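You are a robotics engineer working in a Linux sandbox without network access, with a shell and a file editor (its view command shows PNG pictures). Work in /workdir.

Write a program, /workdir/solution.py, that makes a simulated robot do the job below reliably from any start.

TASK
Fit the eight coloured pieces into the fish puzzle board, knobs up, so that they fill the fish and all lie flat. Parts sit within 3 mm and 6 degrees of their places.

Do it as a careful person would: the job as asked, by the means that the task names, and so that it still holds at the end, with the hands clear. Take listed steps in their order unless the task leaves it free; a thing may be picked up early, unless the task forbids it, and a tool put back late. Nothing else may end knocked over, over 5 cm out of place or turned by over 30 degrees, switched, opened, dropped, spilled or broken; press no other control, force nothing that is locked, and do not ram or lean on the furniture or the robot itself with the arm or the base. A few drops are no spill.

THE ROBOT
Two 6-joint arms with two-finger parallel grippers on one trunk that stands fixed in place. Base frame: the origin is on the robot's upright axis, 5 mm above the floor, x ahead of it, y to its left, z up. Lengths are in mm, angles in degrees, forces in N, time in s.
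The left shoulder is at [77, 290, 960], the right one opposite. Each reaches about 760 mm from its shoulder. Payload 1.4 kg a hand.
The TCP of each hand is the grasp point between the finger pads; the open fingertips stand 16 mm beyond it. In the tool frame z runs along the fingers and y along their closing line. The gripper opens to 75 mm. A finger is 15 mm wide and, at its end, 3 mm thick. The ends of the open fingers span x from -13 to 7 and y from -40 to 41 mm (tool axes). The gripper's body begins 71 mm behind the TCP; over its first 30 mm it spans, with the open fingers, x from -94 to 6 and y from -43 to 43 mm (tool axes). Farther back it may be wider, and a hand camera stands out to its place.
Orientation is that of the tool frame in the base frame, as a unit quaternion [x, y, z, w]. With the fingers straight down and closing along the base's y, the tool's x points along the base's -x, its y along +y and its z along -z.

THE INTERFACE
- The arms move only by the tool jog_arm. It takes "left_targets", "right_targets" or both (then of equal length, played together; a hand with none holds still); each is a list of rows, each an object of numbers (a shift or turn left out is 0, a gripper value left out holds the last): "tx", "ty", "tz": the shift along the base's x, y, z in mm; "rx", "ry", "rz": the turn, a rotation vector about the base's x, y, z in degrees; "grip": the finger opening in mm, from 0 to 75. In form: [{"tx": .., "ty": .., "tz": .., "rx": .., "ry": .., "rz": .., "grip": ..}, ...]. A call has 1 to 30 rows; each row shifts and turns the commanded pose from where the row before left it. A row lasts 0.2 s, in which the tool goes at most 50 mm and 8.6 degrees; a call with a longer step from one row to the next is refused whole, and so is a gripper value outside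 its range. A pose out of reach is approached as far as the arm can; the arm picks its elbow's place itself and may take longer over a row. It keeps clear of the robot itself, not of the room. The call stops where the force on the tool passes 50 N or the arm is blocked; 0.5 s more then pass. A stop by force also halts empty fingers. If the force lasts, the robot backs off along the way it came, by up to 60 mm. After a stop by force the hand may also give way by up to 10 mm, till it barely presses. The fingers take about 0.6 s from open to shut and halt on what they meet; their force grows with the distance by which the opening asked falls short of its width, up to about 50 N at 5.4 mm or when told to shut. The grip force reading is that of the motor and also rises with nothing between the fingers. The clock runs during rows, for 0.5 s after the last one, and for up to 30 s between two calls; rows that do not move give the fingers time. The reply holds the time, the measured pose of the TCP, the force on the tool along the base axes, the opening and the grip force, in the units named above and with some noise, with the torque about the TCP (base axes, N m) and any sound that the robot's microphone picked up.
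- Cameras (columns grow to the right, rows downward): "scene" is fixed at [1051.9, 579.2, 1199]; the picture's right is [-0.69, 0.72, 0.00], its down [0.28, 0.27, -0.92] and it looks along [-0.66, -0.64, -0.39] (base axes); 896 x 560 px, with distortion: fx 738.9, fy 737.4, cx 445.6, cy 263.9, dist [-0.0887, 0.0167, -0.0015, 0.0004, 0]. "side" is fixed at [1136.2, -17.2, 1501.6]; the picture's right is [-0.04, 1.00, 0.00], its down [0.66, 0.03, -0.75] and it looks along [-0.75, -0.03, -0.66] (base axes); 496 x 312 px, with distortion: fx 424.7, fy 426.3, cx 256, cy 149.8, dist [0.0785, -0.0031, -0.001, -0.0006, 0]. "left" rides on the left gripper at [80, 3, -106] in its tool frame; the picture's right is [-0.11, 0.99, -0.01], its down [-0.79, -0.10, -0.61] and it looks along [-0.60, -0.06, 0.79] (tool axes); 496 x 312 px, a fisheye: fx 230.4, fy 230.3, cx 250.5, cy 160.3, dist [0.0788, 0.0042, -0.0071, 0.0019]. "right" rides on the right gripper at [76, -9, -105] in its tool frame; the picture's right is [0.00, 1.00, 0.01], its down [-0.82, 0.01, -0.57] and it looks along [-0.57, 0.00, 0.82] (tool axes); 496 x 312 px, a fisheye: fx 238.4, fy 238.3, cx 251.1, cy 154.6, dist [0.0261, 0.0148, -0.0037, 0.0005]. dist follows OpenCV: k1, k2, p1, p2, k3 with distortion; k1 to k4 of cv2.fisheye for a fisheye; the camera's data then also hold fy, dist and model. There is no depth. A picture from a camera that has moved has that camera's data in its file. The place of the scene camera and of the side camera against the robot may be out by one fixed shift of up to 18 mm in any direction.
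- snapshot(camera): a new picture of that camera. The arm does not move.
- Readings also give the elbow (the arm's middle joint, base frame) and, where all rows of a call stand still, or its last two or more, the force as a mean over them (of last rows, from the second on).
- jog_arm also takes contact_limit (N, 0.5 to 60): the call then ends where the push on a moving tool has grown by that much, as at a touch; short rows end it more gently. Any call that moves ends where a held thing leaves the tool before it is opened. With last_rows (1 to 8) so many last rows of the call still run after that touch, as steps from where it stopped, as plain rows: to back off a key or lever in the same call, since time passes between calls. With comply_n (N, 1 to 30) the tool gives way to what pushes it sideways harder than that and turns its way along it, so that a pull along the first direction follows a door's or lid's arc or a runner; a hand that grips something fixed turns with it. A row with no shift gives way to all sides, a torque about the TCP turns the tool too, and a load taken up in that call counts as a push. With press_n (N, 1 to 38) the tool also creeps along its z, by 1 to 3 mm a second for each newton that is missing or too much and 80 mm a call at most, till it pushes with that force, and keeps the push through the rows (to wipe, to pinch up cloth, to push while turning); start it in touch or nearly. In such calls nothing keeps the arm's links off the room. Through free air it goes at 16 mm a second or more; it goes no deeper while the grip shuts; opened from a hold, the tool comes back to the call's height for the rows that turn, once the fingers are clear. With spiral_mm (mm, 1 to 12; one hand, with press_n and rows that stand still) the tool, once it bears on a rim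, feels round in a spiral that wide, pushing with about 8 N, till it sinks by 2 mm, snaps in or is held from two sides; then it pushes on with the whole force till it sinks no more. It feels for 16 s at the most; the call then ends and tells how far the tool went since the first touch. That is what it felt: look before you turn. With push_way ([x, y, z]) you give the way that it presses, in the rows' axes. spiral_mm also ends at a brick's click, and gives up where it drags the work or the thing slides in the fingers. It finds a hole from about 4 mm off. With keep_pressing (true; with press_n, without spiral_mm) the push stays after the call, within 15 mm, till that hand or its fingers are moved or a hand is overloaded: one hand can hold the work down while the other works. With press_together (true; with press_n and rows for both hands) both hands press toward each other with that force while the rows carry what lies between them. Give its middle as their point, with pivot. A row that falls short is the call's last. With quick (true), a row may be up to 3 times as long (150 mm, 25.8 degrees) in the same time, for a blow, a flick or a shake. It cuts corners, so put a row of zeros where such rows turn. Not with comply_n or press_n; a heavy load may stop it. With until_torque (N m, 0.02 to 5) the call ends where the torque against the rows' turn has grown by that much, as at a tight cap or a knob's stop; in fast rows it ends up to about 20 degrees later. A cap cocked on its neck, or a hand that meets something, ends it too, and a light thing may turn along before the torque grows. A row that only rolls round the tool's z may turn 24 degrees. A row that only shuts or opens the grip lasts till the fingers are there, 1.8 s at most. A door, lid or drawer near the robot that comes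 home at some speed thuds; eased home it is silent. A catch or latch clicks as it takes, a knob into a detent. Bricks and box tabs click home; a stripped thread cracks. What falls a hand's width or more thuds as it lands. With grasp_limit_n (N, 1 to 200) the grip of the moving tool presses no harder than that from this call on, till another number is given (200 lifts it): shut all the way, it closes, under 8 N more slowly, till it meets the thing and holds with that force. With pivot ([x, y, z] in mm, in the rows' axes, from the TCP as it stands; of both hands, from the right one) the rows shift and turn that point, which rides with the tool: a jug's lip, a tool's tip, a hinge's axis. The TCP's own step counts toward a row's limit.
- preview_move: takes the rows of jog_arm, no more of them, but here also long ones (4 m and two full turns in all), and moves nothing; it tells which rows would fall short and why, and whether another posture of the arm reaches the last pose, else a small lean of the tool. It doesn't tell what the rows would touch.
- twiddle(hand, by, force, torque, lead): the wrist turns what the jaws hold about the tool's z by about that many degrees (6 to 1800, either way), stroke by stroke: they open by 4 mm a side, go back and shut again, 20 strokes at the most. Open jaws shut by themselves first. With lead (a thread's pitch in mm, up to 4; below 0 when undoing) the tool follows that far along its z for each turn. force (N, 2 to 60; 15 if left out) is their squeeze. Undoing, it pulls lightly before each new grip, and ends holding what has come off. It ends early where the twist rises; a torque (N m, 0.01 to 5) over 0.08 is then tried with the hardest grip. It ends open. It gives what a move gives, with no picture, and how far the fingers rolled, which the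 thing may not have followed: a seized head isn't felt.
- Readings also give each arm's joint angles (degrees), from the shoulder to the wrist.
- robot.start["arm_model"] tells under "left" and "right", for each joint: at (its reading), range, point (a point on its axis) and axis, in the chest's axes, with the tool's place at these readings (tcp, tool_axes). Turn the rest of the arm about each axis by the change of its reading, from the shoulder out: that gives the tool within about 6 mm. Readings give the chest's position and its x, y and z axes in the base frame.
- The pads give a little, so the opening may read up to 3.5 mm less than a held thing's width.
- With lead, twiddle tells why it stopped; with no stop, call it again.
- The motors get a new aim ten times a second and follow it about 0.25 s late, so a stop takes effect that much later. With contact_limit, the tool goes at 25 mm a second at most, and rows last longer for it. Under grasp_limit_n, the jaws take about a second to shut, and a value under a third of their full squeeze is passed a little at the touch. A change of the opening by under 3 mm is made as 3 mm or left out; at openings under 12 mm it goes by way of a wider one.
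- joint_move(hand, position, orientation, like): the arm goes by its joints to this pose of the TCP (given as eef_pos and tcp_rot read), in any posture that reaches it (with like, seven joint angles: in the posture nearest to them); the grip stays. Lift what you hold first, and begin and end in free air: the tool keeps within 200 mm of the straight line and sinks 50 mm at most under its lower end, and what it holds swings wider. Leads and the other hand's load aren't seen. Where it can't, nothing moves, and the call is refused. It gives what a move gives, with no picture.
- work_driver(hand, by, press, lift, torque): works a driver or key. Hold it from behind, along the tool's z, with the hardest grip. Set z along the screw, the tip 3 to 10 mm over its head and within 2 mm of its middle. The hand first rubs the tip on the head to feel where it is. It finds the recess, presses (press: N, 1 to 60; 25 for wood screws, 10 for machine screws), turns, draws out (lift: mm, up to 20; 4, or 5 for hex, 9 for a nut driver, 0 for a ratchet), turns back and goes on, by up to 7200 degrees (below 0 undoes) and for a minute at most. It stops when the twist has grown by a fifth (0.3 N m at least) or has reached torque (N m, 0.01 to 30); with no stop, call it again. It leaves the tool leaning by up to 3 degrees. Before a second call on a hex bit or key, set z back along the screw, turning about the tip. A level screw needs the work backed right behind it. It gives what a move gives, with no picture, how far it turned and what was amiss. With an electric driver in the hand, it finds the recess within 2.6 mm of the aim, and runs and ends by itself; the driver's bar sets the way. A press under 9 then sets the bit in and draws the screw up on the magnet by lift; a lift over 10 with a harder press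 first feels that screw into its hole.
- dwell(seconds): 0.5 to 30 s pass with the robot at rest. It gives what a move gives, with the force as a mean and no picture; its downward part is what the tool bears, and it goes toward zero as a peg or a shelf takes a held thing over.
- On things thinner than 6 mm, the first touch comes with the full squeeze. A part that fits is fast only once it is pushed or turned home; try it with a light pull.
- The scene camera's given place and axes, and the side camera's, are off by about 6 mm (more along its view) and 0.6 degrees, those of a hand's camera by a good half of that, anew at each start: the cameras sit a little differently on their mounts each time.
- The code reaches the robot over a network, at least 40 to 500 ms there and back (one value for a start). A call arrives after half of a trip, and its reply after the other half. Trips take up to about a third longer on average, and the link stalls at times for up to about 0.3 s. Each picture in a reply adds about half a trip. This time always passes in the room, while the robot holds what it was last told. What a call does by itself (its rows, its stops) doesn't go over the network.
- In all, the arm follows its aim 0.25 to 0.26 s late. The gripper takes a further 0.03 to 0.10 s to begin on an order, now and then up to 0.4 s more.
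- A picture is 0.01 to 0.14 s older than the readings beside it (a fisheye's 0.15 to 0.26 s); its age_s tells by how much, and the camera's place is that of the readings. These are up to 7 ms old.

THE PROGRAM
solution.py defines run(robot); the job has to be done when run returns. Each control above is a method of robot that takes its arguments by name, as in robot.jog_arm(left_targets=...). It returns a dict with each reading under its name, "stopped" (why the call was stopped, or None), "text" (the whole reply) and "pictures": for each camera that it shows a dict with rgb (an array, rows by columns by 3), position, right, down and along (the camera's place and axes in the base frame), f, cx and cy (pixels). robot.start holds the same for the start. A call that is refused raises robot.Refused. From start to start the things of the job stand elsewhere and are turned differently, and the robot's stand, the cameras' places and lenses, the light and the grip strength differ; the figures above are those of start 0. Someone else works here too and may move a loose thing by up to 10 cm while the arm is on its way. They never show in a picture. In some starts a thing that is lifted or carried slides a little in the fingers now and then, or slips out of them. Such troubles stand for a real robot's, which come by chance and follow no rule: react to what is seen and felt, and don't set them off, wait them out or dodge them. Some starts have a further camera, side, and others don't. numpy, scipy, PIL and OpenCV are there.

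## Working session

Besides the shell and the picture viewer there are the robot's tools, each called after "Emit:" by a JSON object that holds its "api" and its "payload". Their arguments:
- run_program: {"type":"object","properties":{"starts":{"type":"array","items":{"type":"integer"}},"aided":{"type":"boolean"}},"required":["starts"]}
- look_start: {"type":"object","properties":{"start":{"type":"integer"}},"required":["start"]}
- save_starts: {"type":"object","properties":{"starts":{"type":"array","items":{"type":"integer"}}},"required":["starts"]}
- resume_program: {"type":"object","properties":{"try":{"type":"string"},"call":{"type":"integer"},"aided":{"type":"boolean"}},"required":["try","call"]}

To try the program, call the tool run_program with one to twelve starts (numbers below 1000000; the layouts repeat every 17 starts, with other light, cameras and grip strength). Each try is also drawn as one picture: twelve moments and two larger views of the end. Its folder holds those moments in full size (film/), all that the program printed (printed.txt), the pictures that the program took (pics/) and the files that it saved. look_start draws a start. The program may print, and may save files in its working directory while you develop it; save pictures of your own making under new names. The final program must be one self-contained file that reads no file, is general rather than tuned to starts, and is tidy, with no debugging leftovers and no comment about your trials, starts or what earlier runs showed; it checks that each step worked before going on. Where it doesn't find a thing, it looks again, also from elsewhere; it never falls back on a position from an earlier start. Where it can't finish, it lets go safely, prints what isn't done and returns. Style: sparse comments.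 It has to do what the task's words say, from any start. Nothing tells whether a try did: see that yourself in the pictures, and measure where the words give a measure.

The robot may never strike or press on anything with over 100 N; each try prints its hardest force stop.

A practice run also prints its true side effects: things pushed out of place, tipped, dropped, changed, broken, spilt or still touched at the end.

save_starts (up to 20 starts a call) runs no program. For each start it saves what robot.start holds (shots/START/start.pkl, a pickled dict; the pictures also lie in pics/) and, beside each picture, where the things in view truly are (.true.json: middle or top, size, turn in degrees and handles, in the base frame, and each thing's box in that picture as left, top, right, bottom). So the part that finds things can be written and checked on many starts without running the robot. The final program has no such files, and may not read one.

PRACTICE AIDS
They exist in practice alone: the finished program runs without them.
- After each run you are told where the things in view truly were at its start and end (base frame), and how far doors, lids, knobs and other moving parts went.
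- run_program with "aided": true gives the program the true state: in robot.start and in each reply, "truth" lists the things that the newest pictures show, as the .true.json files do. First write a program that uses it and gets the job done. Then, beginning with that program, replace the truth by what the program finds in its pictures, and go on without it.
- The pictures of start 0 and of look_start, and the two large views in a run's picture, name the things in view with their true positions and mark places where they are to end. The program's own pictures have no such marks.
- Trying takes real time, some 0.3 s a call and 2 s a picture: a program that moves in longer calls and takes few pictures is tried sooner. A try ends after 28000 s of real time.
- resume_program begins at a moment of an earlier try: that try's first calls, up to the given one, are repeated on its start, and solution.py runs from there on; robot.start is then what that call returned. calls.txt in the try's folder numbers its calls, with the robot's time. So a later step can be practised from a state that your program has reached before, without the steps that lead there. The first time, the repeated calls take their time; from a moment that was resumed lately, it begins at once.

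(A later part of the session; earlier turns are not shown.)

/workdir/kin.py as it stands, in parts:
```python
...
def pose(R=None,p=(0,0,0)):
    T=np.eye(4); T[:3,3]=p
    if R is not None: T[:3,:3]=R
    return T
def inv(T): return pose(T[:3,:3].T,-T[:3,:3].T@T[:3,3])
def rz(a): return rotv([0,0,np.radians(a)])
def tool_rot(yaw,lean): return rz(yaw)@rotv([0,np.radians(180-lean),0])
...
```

Emit:
{"api": "run_program", "payload": {"starts": [30,47,19,8], "aided": true}}

```text
start 30: the program ran to its end; ended at 252 s after 130 calls; force stops 0; side effects: small carton was pushed out of place; mid carton was pushed out of place; picture: runs/006_start30/film.png
truly, at the start (base frame, mm): fish puzzle board middle [437.0, -128.0, 766.0], turned -81.0 degrees; yellow puzzle piece middle [269.0, -149.0, 770.0], turned -58.0 degrees; teal puzzle piece middle [404.0, 302.0, 770.0], turned -47.0 degrees; white puzzle piece middle [293.0, -450.0, 770.0], turned 15.0 degrees; orange puzzle piece middle [330.0, 106.0, 770.0], turned 73.0 degrees; blue puzzle piece middle [483.0, -358.0, 770.0], turned -129.0 degrees; red puzzle piece middle [273.0, 289.0, 770.0], turned 74.0 degrees; green puzzle piece middle [386.0, 169.0, 770.0], turned 2.0 degrees; purple puzzle piece middle [331.0, -358.0, 770.0], turned -59.0 degrees; flat table carton back long flap middle [511.0, 243.0, 826.0], turned to -0.0 degrees (shut 0.0, open 110.0); flat table carton first short flap middle [526.0, 170.0, 822.0], turned to -0.0 degrees (shut 0.0, open 110.0); flat table carton front long flap middle [562.0, 236.0, 826.0], turned to -0.0 degrees (shut 0.0, open 110.0); flat table carton middle [536.0, 240.0, 787.0], turned 82.0 degrees; flat table carton second short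 flap middle [546.0, 309.0, 822.0], turned to -0.0 degrees (shut 0.0, open 110.0); dark red pen middle [603.0, 242.0, 760.0], turned 82.0 degrees; carving wrapped in paper middle [679.0, -180.0, 770.0], turned 178.0 degrees
truly, at the end (base frame, mm): fish puzzle board middle [424.0, -169.0, 766.0], turned -91.0 degrees; yellow puzzle piece middle [269.0, -148.0, 770.0], turned -58.0 degrees; teal puzzle piece middle [404.0, 302.0, 770.0], turned -47.0 degrees; white puzzle piece middle [293.0, -450.0, 770.0], turned 15.0 degrees; orange puzzle piece middle [330.0, 106.0, 770.0], turned 73.0 degrees; blue puzzle piece middle [483.0, -365.0, 770.0], turned -120.0 degrees; red puzzle piece middle [273.0, 289.0, 770.0], turned 74.0 degrees; green puzzle piece middle [386.0, 169.0, 770.0], turned 2.0 degrees; purple puzzle piece middle [331.0, -358.0, 770.0], turned -59.0 degrees; flat table carton first short flap middle [475.0, 421.0, 822.0], turned to -0.0 degrees (shut 0.0, open 110.0); flat table carton back long flap middle [530.0, 471.0, 826.0], turned to -0.0 degrees (shut 0.0, open 110.0); flat table carton front long flap middle [550.0, 424.0, 826.0], turned to -0.0 degrees (shut 0.0, open 110.0); flat table carton middle [540.0, 448.0, 787.0], turned 22.0 degrees; tall table carton back long flap middle [575.0, 604.0, 909.0], turned to -0.0 degrees (shut 0.0, open 110.0); tall table carton first short flap middle [613.0, 562.0, 904.0], turned to -0.0 degrees (shut 0.0, open 110.0); pale pink wrapping sheet middle [694.0, -296.0, 759.0], its own corners [[819.0, -357.0, 755.0], [798.0, -202.0, 767.0], [570.0, -235.0, 762.0], [590.0, -389.0, 760.0]], 100% lying open
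truly, parts that move: flat table carton back long flap turns from 0 (shut) to 110 (open) degrees: -0 at the start, -0 to -0 on the way, -0 at the end; flat table carton first short flap turns from 0 (shut) to 110 (open) degrees: -0 at the start, -0 to -0 on the way, -0 at the end; flat table carton front long flap turns from 0 (shut) to 110 (open) degrees: -0 at the start, -0 to -0 on the way, -0 at the end; flat table carton second short flap turns from 0 (shut) to 110 (open) degrees: -0 at the start, -0 to -0 on the way, -0 at the end; tall table carton back long flap turns from 0 (shut) to 110 (open) degrees: -0 at the start, -0 to -0 on the way, -0 at the end; tall table carton first short flap turns from 0 (shut) to 110 (open) degrees: -0 at the start, -0 to -0 on the way, -0 at the end
right hand out of reach, approached as far as the arm can row 8 (row 8: the arm would meet the robot's body; short by 4.0 mm and 7.0 degrees)
right hand out of reach, approached as far as the arm can row 11 (row 11: the arm can't take that pose from this posture; short by 5.0 mm and 4.0 degrees)
right hand out of reach, approached as far as the arm can row 2 (row 2: joint 4 at its end (1 is at the shoulder); short by 7.0 mm and 3.0 degrees)

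start 47: the program ran to its end; ended at 251 s after 130 calls; force stops 0; side effects: small carton was pushed out of place; mid carton was pushed out of place; picture: runs/006_start47/film.png
truly, at the start (base frame, mm): fish puzzle board middle [437.0, -128.0, 766.0], turned -81.0 degrees; yellow puzzle piece middle [269.0, -149.0, 770.0], turned -58.0 degrees; teal puzzle piece middle [404.0, 302.0, 770.0], turned -47.0 degrees; white puzzle piece middle [292.0, -450.0, 770.0], turned 15.0 degrees; orange puzzle piece middle [330.0, 106.0, 770.0], turned 73.0 degrees; blue puzzle piece middle [483.0, -359.0, 770.0], turned -129.0 degrees; red puzzle piece middle [274.0, 289.0, 770.0], turned 74.0 degrees; green puzzle piece middle [386.0, 168.0, 770.0], turned 2.0 degrees; purple puzzle piece middle [331.0, -358.0, 770.0], turned -59.0 degrees; flat table carton first short flap middle [526.0, 170.0, 822.0], turned to -0.0 degrees (shut 0.0, open 110.0); flat table carton back long flap middle [511.0, 243.0, 826.0], turned to -0.0 degrees (shut 0.0, open 110.0); flat table carton front long flap middle [562.0, 236.0, 826.0], turned to -0.0 degrees (shut 0.0, open 110.0); flat table carton middle [536.0, 240.0, 787.0], turned 82.0 degrees; flat table carton second short flap middle [547.0, 309.0, 822.0], turned to -0.0 degrees (shut 0.0, open 110.0); dark red pen middle [603.0, 242.0, 760.0], turned 82.0 degrees
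truly, at the end (base frame, mm): fish puzzle board middle [437.0, -128.0, 766.0], turned -81.0 degrees; yellow puzzle piece middle [269.0, -148.0, 770.0], turned -58.0 degrees; teal puzzle piece middle [404.0, 302.0, 770.0], turned -47.0 degrees; white puzzle piece middle [292.0, -450.0, 770.0], turned 15.0 degrees; orange puzzle piece middle [330.0, 106.0, 770.0], turned 73.0 degrees; blue puzzle piece middle [483.0, -359.0, 770.0], turned -129.0 degrees; red puzzle piece middle [274.0, 289.0, 770.0], turned 74.0 degrees; green puzzle piece middle [386.0, 168.0, 770.0], turned 2.0 degrees; purple puzzle piece middle [331.0, -358.0, 770.0], turned -59.0 degrees; flat table carton first short flap middle [409.0, 431.0, 822.0], turned to -0.0 degrees (shut 0.0, open 110.0); flat table carton back long flap middle [464.0, 482.0, 826.0], turned to -0.0 degrees (shut 0.0, open 110.0); flat table carton front long flap middle [484.0, 434.0, 826.0], turned to -0.0 degrees (shut 0.0, open 110.0); flat table carton middle [474.0, 458.0, 787.0], turned 23.0 degrees; flat table carton second short flap middle [539.0, 485.0, 822.0], turned to -0.0 degrees (shut 0.0, open 110.0); tall table carton back long flap middle [560.0, 616.0, 909.0], turned to -0.0 degrees (shut 0.0, open 110.0); tall table carton first short flap middle [588.0, 566.0, 904.0], turned to -0.0 degrees (shut 0.0, open 110.0)
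truly, parts that move: flat table carton first short flap turns from 0 (shut) to 110 (open) degrees: -0 at the start, -0 to -0 on the way, -0 at the end; flat table carton back long flap turns from 0 (shut) to 110 (open) degrees: -0 at the start, -0 to -0 on the way, -0 at the end; flat table carton front long flap turns from 0 (shut) to 110 (open) degrees: -0 at the start, -0 to 0.1 on the way, -0 at the end; flat table carton second short flap turns from 0 (shut) to 110 (open) degrees: -0 at the start, -0 to -0 on the way, -0 at the end; tall table carton back long flap turns from 0 (shut) to 110 (open) degrees: -0 at the start, -0 to -0 on the way, -0 at the end; tall table carton first short flap turns from 0 (shut) to 110 (open) degrees: -0 at the start, -0 to -0 on the way, -0 at the end
right hand out of reach, approached as far as the arm can row 8 (row 8: the arm would meet the robot's body; short by 4.0 mm and 7.0 degrees)
right hand out of reach, approached as far as the arm can row 11 (row 11: the arm can't take that pose from this posture; short by 5.0 mm and 3.0 degrees)
right hand out of reach, approached as far as the arm can row 2 (row 2: joint 4 at its end (1 is at the shoulder); short by 9.0 mm and 3.0 degrees)
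right hand out of reach, approached as far as the arm can row 1 (row 1: joint 4 at its end (1 is at the shoulder); short by 16.0 mm and 0.0 degrees)
right hand out of reach, approached as far as the arm can row 1 (row 1: joint 4 at its end (1 is at the shoulder); short by 19.0 mm and 1.0 degrees)

start 19: the program ran to its end; ended at 237 s after 129 calls; force stops 0; side effects: mid carton was pushed out of place; picture: runs/006_start19/film.png
truly, at the start (base frame, mm): fish puzzle board middle [407.0, -74.0, 752.0], turned -85.0 degrees; yellow puzzle piece middle [237.0, 371.0, 756.0], turned -113.0 degrees; teal puzzle piece middle [255.0, 225.0, 756.0], turned 169.0 degrees; white puzzle piece middle [362.0, 402.0, 756.0], turned 9.0 degrees; orange puzzle piece middle [272.0, 134.0, 756.0], turned -100.0 degrees; blue puzzle piece middle [452.0, -361.0, 756.0], turned 45.0 degrees; red puzzle piece middle [227.0, -126.0, 756.0], turned -1.0 degrees; green puzzle piece middle [433.0, -276.0, 756.0], turned 24.0 degrees; purple puzzle piece middle [290.0, -355.0, 756.0], turned 136.0 degrees; flat table carton first short flap middle [491.0, 234.0, 807.0], turned to -0.0 degrees (shut 0.0, open 110.0); flat table carton back long flap middle [473.0, 306.0, 812.0], turned to -0.0 degrees (shut 0.0, open 110.0); flat table carton front long flap middle [523.0, 300.0, 812.0], turned to -0.0 degrees (shut 0.0, open 110.0); flat table carton middle [498.0, 303.0, 773.0], turned 84.0 degrees; dark red pen middle [575.0, 307.0, 746.0], turned 84.0 degrees; carving wrapped in paper middle [657.0, -111.0, 755.0], turned 180.0 degrees; pale pink wrapping sheet middle [677.0, -226.0, 745.0], its own corners [[804.0, -282.0, 742.0], [777.0, -128.0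, 753.0], [550.0, -170.0, 749.0], [576.0, -323.0, 746.0]], 100% lying open
truly, at the end (base frame, mm): fish puzzle board middle [407.0, -73.0, 752.0], turned -85.0 degrees; yellow puzzle piece middle [226.0, 469.0, 756.0], turned -119.0 degrees; teal puzzle piece middle [255.0, 225.0, 756.0], turned 169.0 degrees; white puzzle piece middle [362.0, 402.0, 756.0], turned 9.0 degrees; orange puzzle piece middle [272.0, 134.0, 756.0], turned -100.0 degrees; blue puzzle piece middle [452.0, -361.0, 756.0], turned 45.0 degrees; red puzzle piece middle [227.0, -126.0, 756.0], turned -1.0 degrees; green puzzle piece middle [398.0, -260.0, 756.0], turned 23.0 degrees; purple puzzle piece middle [290.0, -355.0, 756.0], turned 136.0 degrees; flat table carton back long flap middle [473.0, 306.0, 812.0], turned to -0.0 degrees (shut 0.0, open 110.0); tall table carton first short flap middle [515.0, 584.0, 884.0], turned to -0.0 degrees (shut 0.0, open 110.0); flat table carton second short flap middle [505.0, 372.0, 807.0], turned to -0.0 degrees (shut 0.0, open 110.0); tall table carton front long flap middle [564.0, 561.0, 888.0], turned to -0.0 degrees (shut 0.0, open 110.0); flat table carton front long flap middle [523.0, 300.0, 812.0], turned to -0.0 degrees (shut 0.0, open 110.0); flat table carton middle [498.0, 303.0, 773.0], turned 84.0 degrees; tall table carton back long flap middle [553.0, 624.0, 888.0], turned to -0.0 degrees (shut 0.0, open 110.0)
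truly, parts that move: flat table carton first short flap turns from 0 (shut) to 110 (open) degrees: -0 at the start, -0 to -0 on the way, -0 at the end; flat table carton back long flap turns from 0 (shut) to 110 (open) degrees: -0 at the start, -0 to -0 on the way, -0 at the end; flat table carton front long flap turns from 0 (shut) to 110 (open) degrees: -0 at the start, -0 to -0 on the way, -0 at the end; tall table carton back long flap turns from 0 (shut) to 110 (open) degrees: -0 at the start, -0 to -0 on the way, -0 at the end; tall table carton first short flap turns from 0 (shut) to 110 (open) degrees: -0 at the start, -0 to -0 on the way, -0 at the end; flat table carton second short flap turns from 0 (shut) to 110 (open) degrees: -0 at the start, -0 to -0 on the way, -0 at the end; tall table carton second short flap turns from 0 (shut) to 110 (open) degrees: -0 at the start, -0 to -0 on the way, -0 at the end; tall table carton front long flap turns from 0 (shut) to 110 (open) degrees: -0 at the start, -0 to -0 on the way, -0 at the end
left hand out of reach, approached as far as the arm can row 27 (row 27: the arm would meet the robot's body; short by 8.0 mm and 3.0 degrees)
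left hand out of reach, approached as far as the arm can row 1 (row 1: the arm would meet the robot's body; short by 6.0 mm and 2.0 degrees)
right hand out of reach, approached as far as the arm can row 4 (row 4: the arm would meet the robot's body; short by 3.0 mm and 5.0 degrees)
right hand out of reach, approached as far as the arm can row 13 (row 13: joint 6 at its end (1 is at the shoulder); short by 1.0 mm and 4.0 degrees)
right hand out of reach, approached as far as the arm can row 7 (row 7: the arm can't take that pose from this posture; short by 3.0 mm and 3.0 degrees)
right hand out of reach, approached as far as the arm can row 2 (row 2: the arm can't take that pose from this posture; short by 8.0 mm and 4.0 degrees)
right hand out of reach, approached as far as the arm can row 1 (row 1: the arm can't take that pose from this posture; short by 16.0 mm and 0.0 degrees)
right hand out of reach, approached as far as the arm can row 2 (row 2: the arm can't take that pose from this posture; short by 17.0 mm and 8.0 degrees)
right hand out of reach, approached as far as the arm can row 23 (row 23: joint 6 at its end (1 is at the shoulder); short by 12.0 mm and 5.0 degrees)

start 8: the program ran to its end; ended at 263 s after 124 calls; force stops 0; side effects: none; picture: runs/006_start8/film.png
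truly, at the start (base frame, mm): fish puzzle board middle [431.0, -149.0, 752.0], turned -6.0 degrees; yellow puzzle piece middle [330.0, -431.0, 756.0], turned 108.0 degrees; teal puzzle piece middle [361.0, 46.0, 756.0], turned -37.0 degrees; white puzzle piece middle [367.0, 177.0, 756.0], turned 158.0 degrees; orange puzzle piece middle [463.0, -331.0, 756.0], turned -9.0 degrees; blue puzzle piece middle [502.0, -457.0, 756.0], turned 64.0 degrees; red puzzle piece middle [334.0, -333.0, 756.0], turned 76.0 degrees; green puzzle piece middle [474.0, 159.0, 756.0], turned -62.0 degrees; purple puzzle piece middle [374.0, 305.0, 756.0], turned 63.0 degrees; flat table carton first short flap middle [615.0, 147.0, 806.0], turned to -0.0 degrees (shut 0.0, open 110.0); flat table carton back long flap middle [613.0, 219.0, 810.0], turned to -0.0 degrees (shut 0.0, open 110.0); carving wrapped in paper middle [700.0, -228.0, 756.0], turned 167.0 degrees; pale pink wrapping sheet middle [694.0, -345.0, 746.0], its own corners [[806.0, -427.0, 742.0], [814.0, -271.0, 753.0], [583.0, -262.0, 749.0], [575.0, -417.0, 747.0]], 100% lying open; pale pink wrapping sheet middle [711.0, -376.0, 754.0], its own corners [[761.0, -507.0, 756.0], [813.0, -282.0, 765.0], [659.0, -246.0, 770.0], [609.0, -469.0, 742.0]], 100% lying open; flat table carton front long flap middle [660.0, 203.0, 810.0], turned to -0.0 degrees (shut 0.0, open 110.0); flat table carton middle [637.0, 211.0, 772.0], turned 71.0 degrees
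truly, at the end (base frame, mm): fish puzzle board middle [431.0, -149.0, 752.0], turned -6.0 degrees; yellow puzzle piece middle [330.0, -431.0, 756.0], turned 108.0 degrees; teal puzzle piece middle [361.0, 46.0, 756.0], turned -37.0 degrees; white puzzle piece middle [367.0, 177.0, 756.0], turned 158.0 degrees; orange puzzle piece middle [463.0, -331.0, 756.0], turned -9.0 degrees; blue puzzle piece middle [502.0, -457.0, 756.0], turned 64.0 degrees; red puzzle piece middle [334.0, -333.0, 756.0], turned 76.0 degrees; green puzzle piece middle [473.0, 159.0, 756.0], turned -63.0 degrees; purple puzzle piece middle [374.0, 305.0, 756.0], turned 63.0 degrees; flat table carton back long flap middle [613.0, 219.0, 810.0], turned to -0.0 degrees (shut 0.0, open 110.0); tall table carton first short flap middle [674.0, 412.0, 879.0], turned to -0.0 degrees (shut 0.0, open 110.0)
truly, parts that move: flat table carton first short flap turns from 0 (shut) to 110 (open) degrees: -0 at the start, -0 to -0 on the way, -0 at the end; flat table carton back long flap turns from 0 (shut) to 110 (open) degrees: -0 at the start, -0 to -0 on the way, -0 at the end; flat table carton front long flap turns from 0 (shut) to 110 (open) degrees: -0 at the start, -0 to -0 on the way, -0 at the end; tall table carton first short flap turns from 0 (shut) to 110 (open) degrees: -0 at the start, -0 to -0 on the way, -0 at the end; flat table carton second short flap turns from 0 (shut) to 110 (open) degrees: -0 at the start, -0 to -0 on the way, -0 at the end
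```

```bash
cd /workdir
cat > cam.py <<'EOF'
import numpy as np, cv2
from kin import *
class Cam:
    def __init__(s,p):
        s.rgb=np.asarray(p['rgb']); s.f=np.array([p['f'],p.get('fy',p['f'])]); s.c=np.array([p['cx'],p['cy']]); s.k=np.array(p['dist'],float); s.fish=p['model']=='fisheye'
        s.T=pose(Rot.from_matrix(np.array([p['right'],p['down'],p['along']]).T).as_matrix(),p['position'])
    def proj(s,P):
        x,y,z=P[...,0],P[...,1],P[...,2]; k=s.k
        if s.fish:
            r=np.hypot(x,y)+1e-9; t=np.arctan2(r,z); t2=np.minimum(t*t,2.0)
            g=t*(1+t2*(k[0]+t2*(k[1]+t2*(k[2]+t2*k[3]))))/r; u,v=x*g,y*g
        else:
            z=np.maximum(z,1); x,y=x/z,y/z; r2=np.minimum(x*x+y*y,1); g=1+r2*(k[0]+r2*(k[1]+r2*k[4]))
            u=x*g+2*k[2]*x*y+k[3]*(r2+2*x*x); v=y*g+k[2]*(r2+2*y*y)+2*k[3]*x*y
        return np.stack([u,v],-1)*s.f+s.c
    def rect(s,Tco,z,w,h,res,interp=cv2.INTER_CUBIC):
        X,Y=np.meshgrid(np.arange(-w/2,w/2,res),-np.arange(-h/2,h/2,res))
        uv=s.proj(np.stack([X,Y,np.full_like(X,z)],-1)@Tco[:3,:3].T+Tco[:3,3]).astype(np.float32)
        return cv2.remap(s.rgb,uv[...,0],uv[...,1],interp)
NAMES=['yellow','orange','teal','green','purple','blue','white','red']
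EOF
python3 -c "
import pickle
from cam import *
from PIL import Image
st,log=pickle.load(open('runs/006_start47/log.pkl','rb'))
P=[l for l in log if l['kind']=='pic']
rows=[]
for n in NAMES:
    row=[]
    for l in [p for p in P if p['tag']==n][1:3]:
        t=[t for t in l['truth'] if t['name'].startswith(n)][0]
        c=Cam(l['pic']); To=pose(rz(t['yaw']),t['centre'][:2]+[754])
        row.append(c.rect(inv(c.T)@To,13,140,140,1/3.3))
    rows.append(np.hstack(row))
Image.fromarray(np.vstack([np.hstack(rows[i:i+2]) for i in range(0,8,2)])).save('my/a.png')
"

```

```text
(no output)
```

View /workdir/my/a.png

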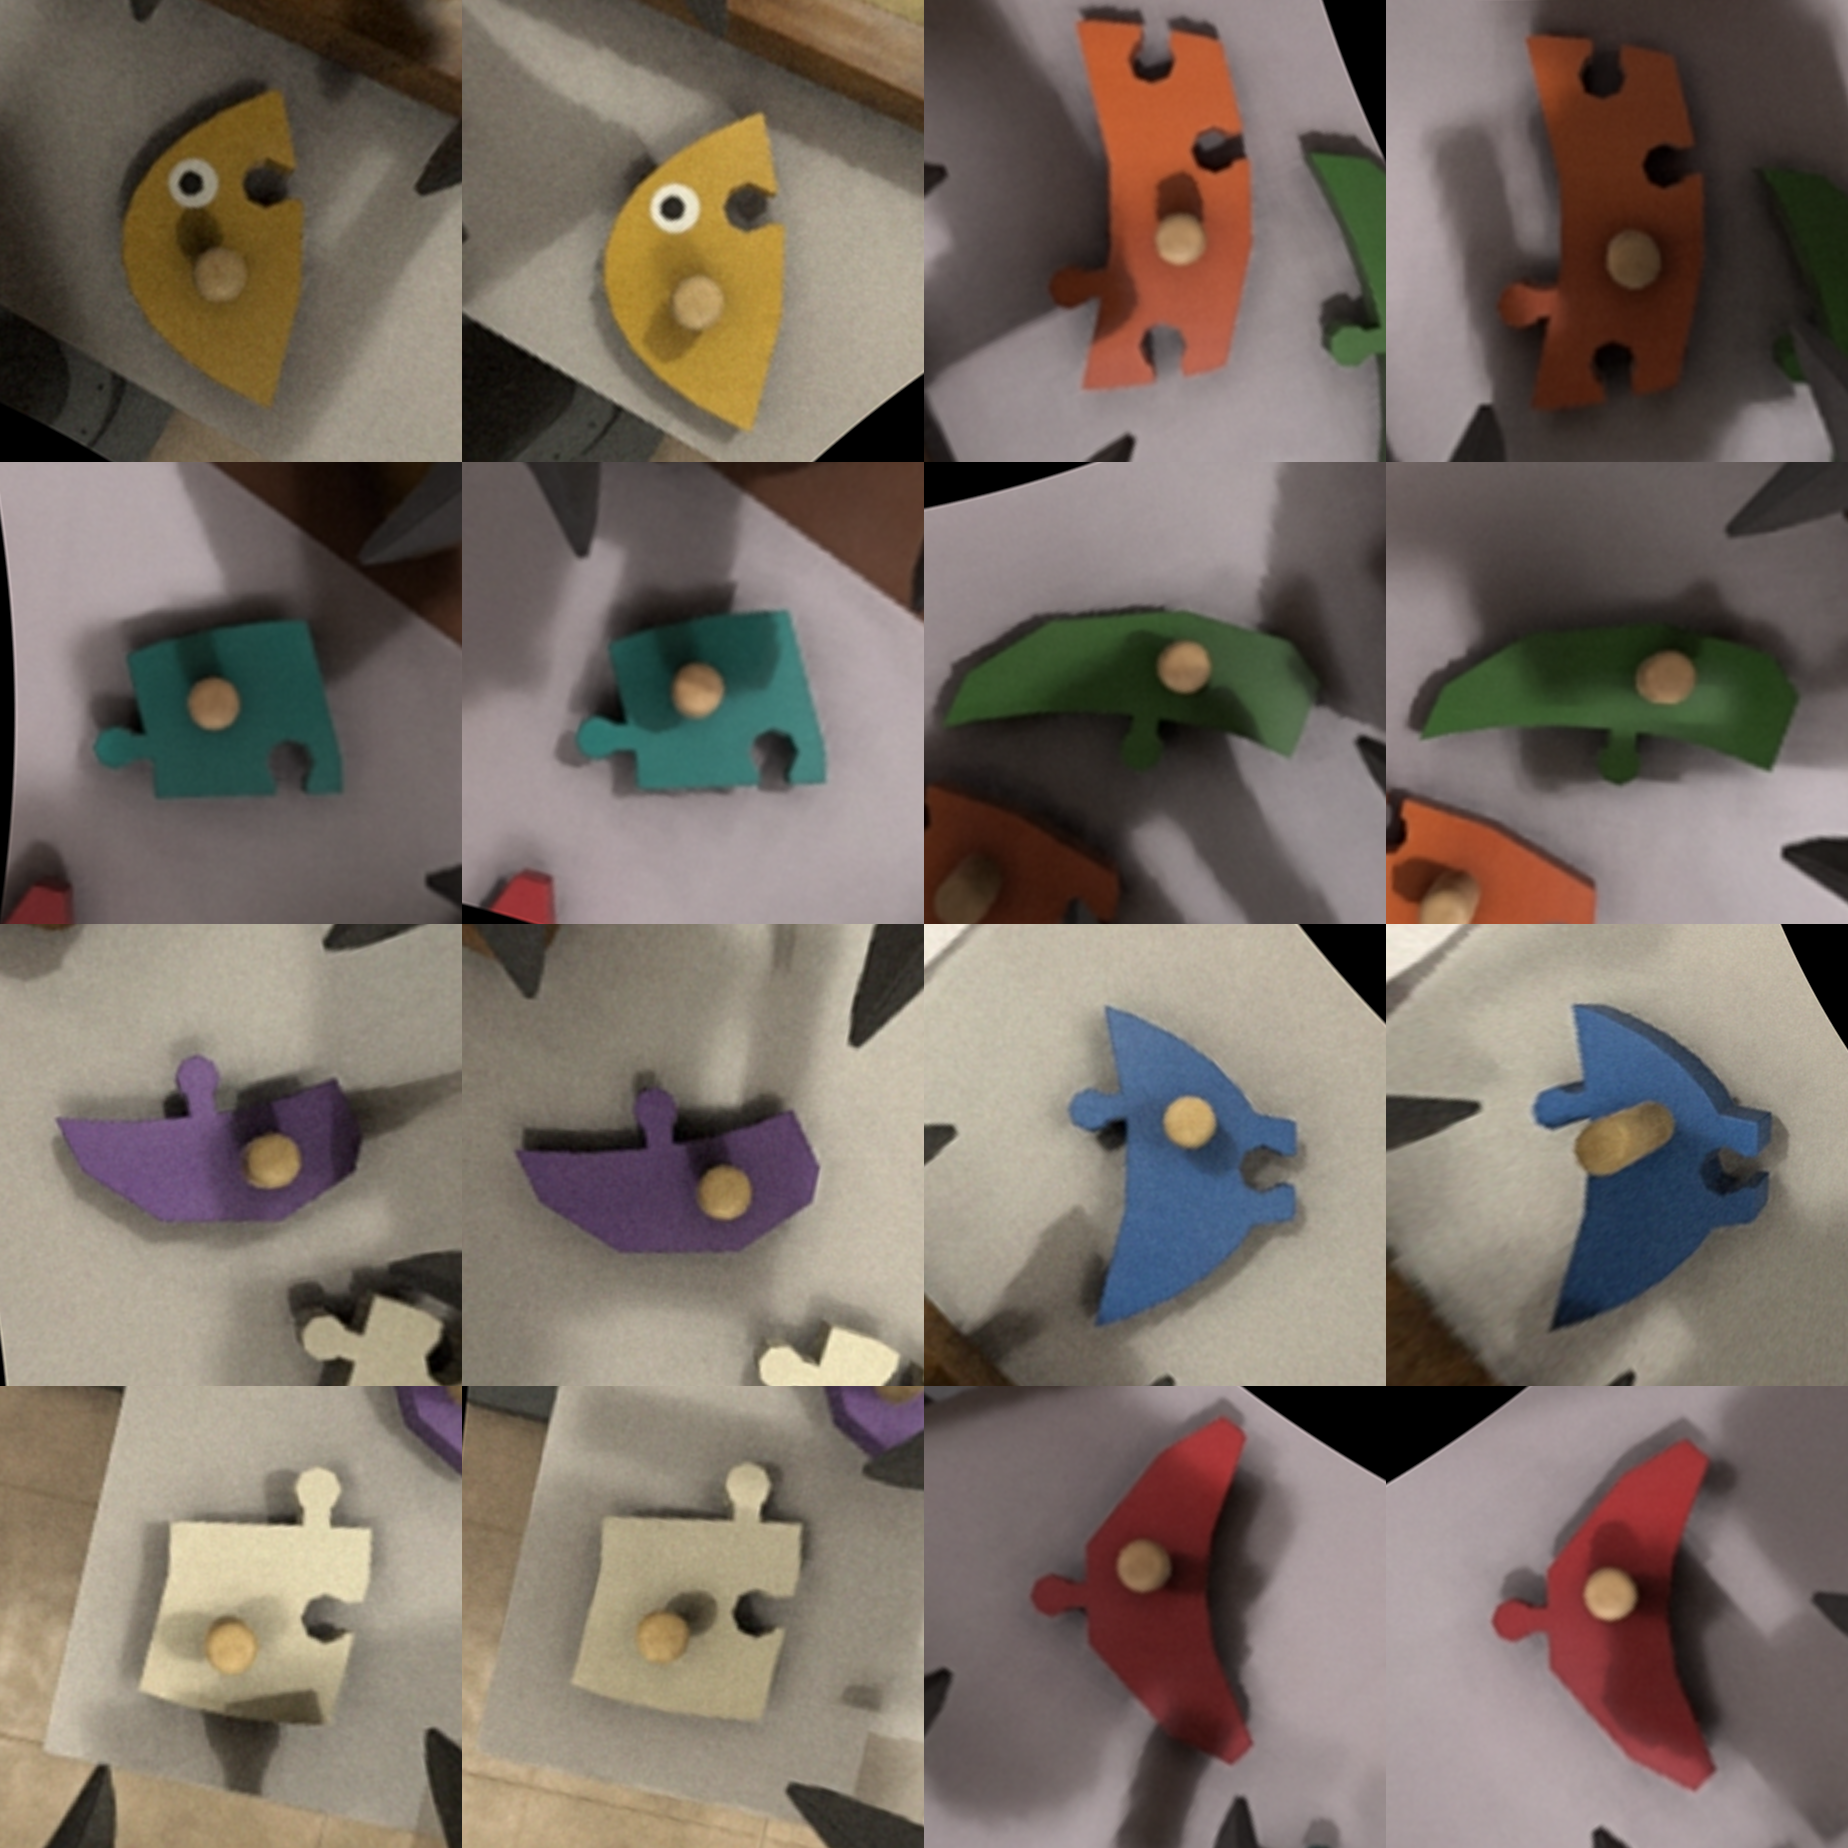

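```bash
cd /workdir && python3 -c "
import pickle
from cam import *
from PIL import Image
st,log=pickle.load(open('runs/006_start47/log.pkl','rb'))
P=[l for l in log if l['kind']=='pic' and l['tag']=='fish']
print(len(P))
l=P[6]; t=l['truth'][0]; c=Cam(l['pic']); To=pose(rz(t['yaw']),t['centre'][:2]+[754])
a=c.rect(inv(c.T)@To,24,360,260,1/3.3)
b=np.array(Image.open('shots/2/pics/000_scene.png').crop((210,310,500,460)).resize((1188,614),Image.BICUBIC))
Image.fromarray(np.vstack([a[:,:1188],b[:,:,:3]])).save('my/a.png')
"

```

```text
8
```

View /workdir/my/a.png

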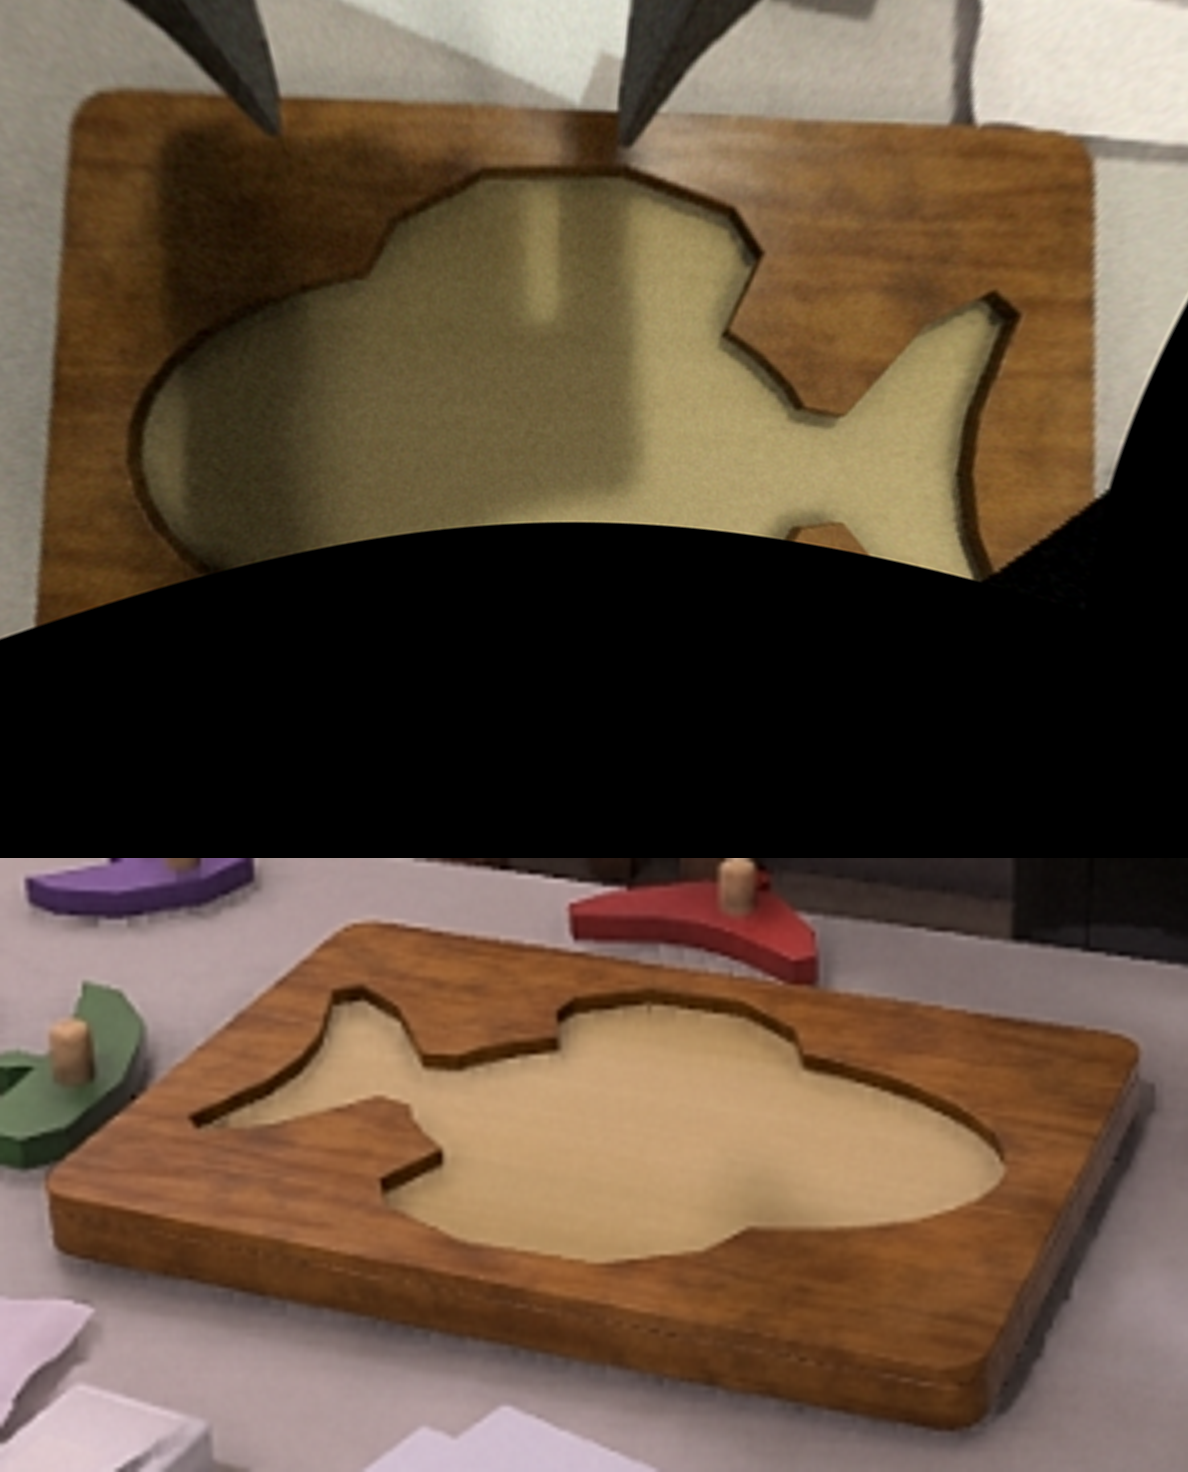

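```bash
cd /workdir && python3 -c "
import pickle
from cam import *
from PIL import Image
st,log=pickle.load(open('runs/006_start47/log.pkl','rb'))
P=[l for l in log if l['kind']=='pic' and l['tag']=='fish']
l=P[0]; t=l['truth'][0]; c=Cam(l['pic']); To=pose(rz(t['yaw']),t['centre'][:2]+[754])
a=c.rect(inv(c.T)@To,24,360,260,1/3.3)
Image.fromarray(a).save('my/a.png')
"

```

```text
(no output)
```

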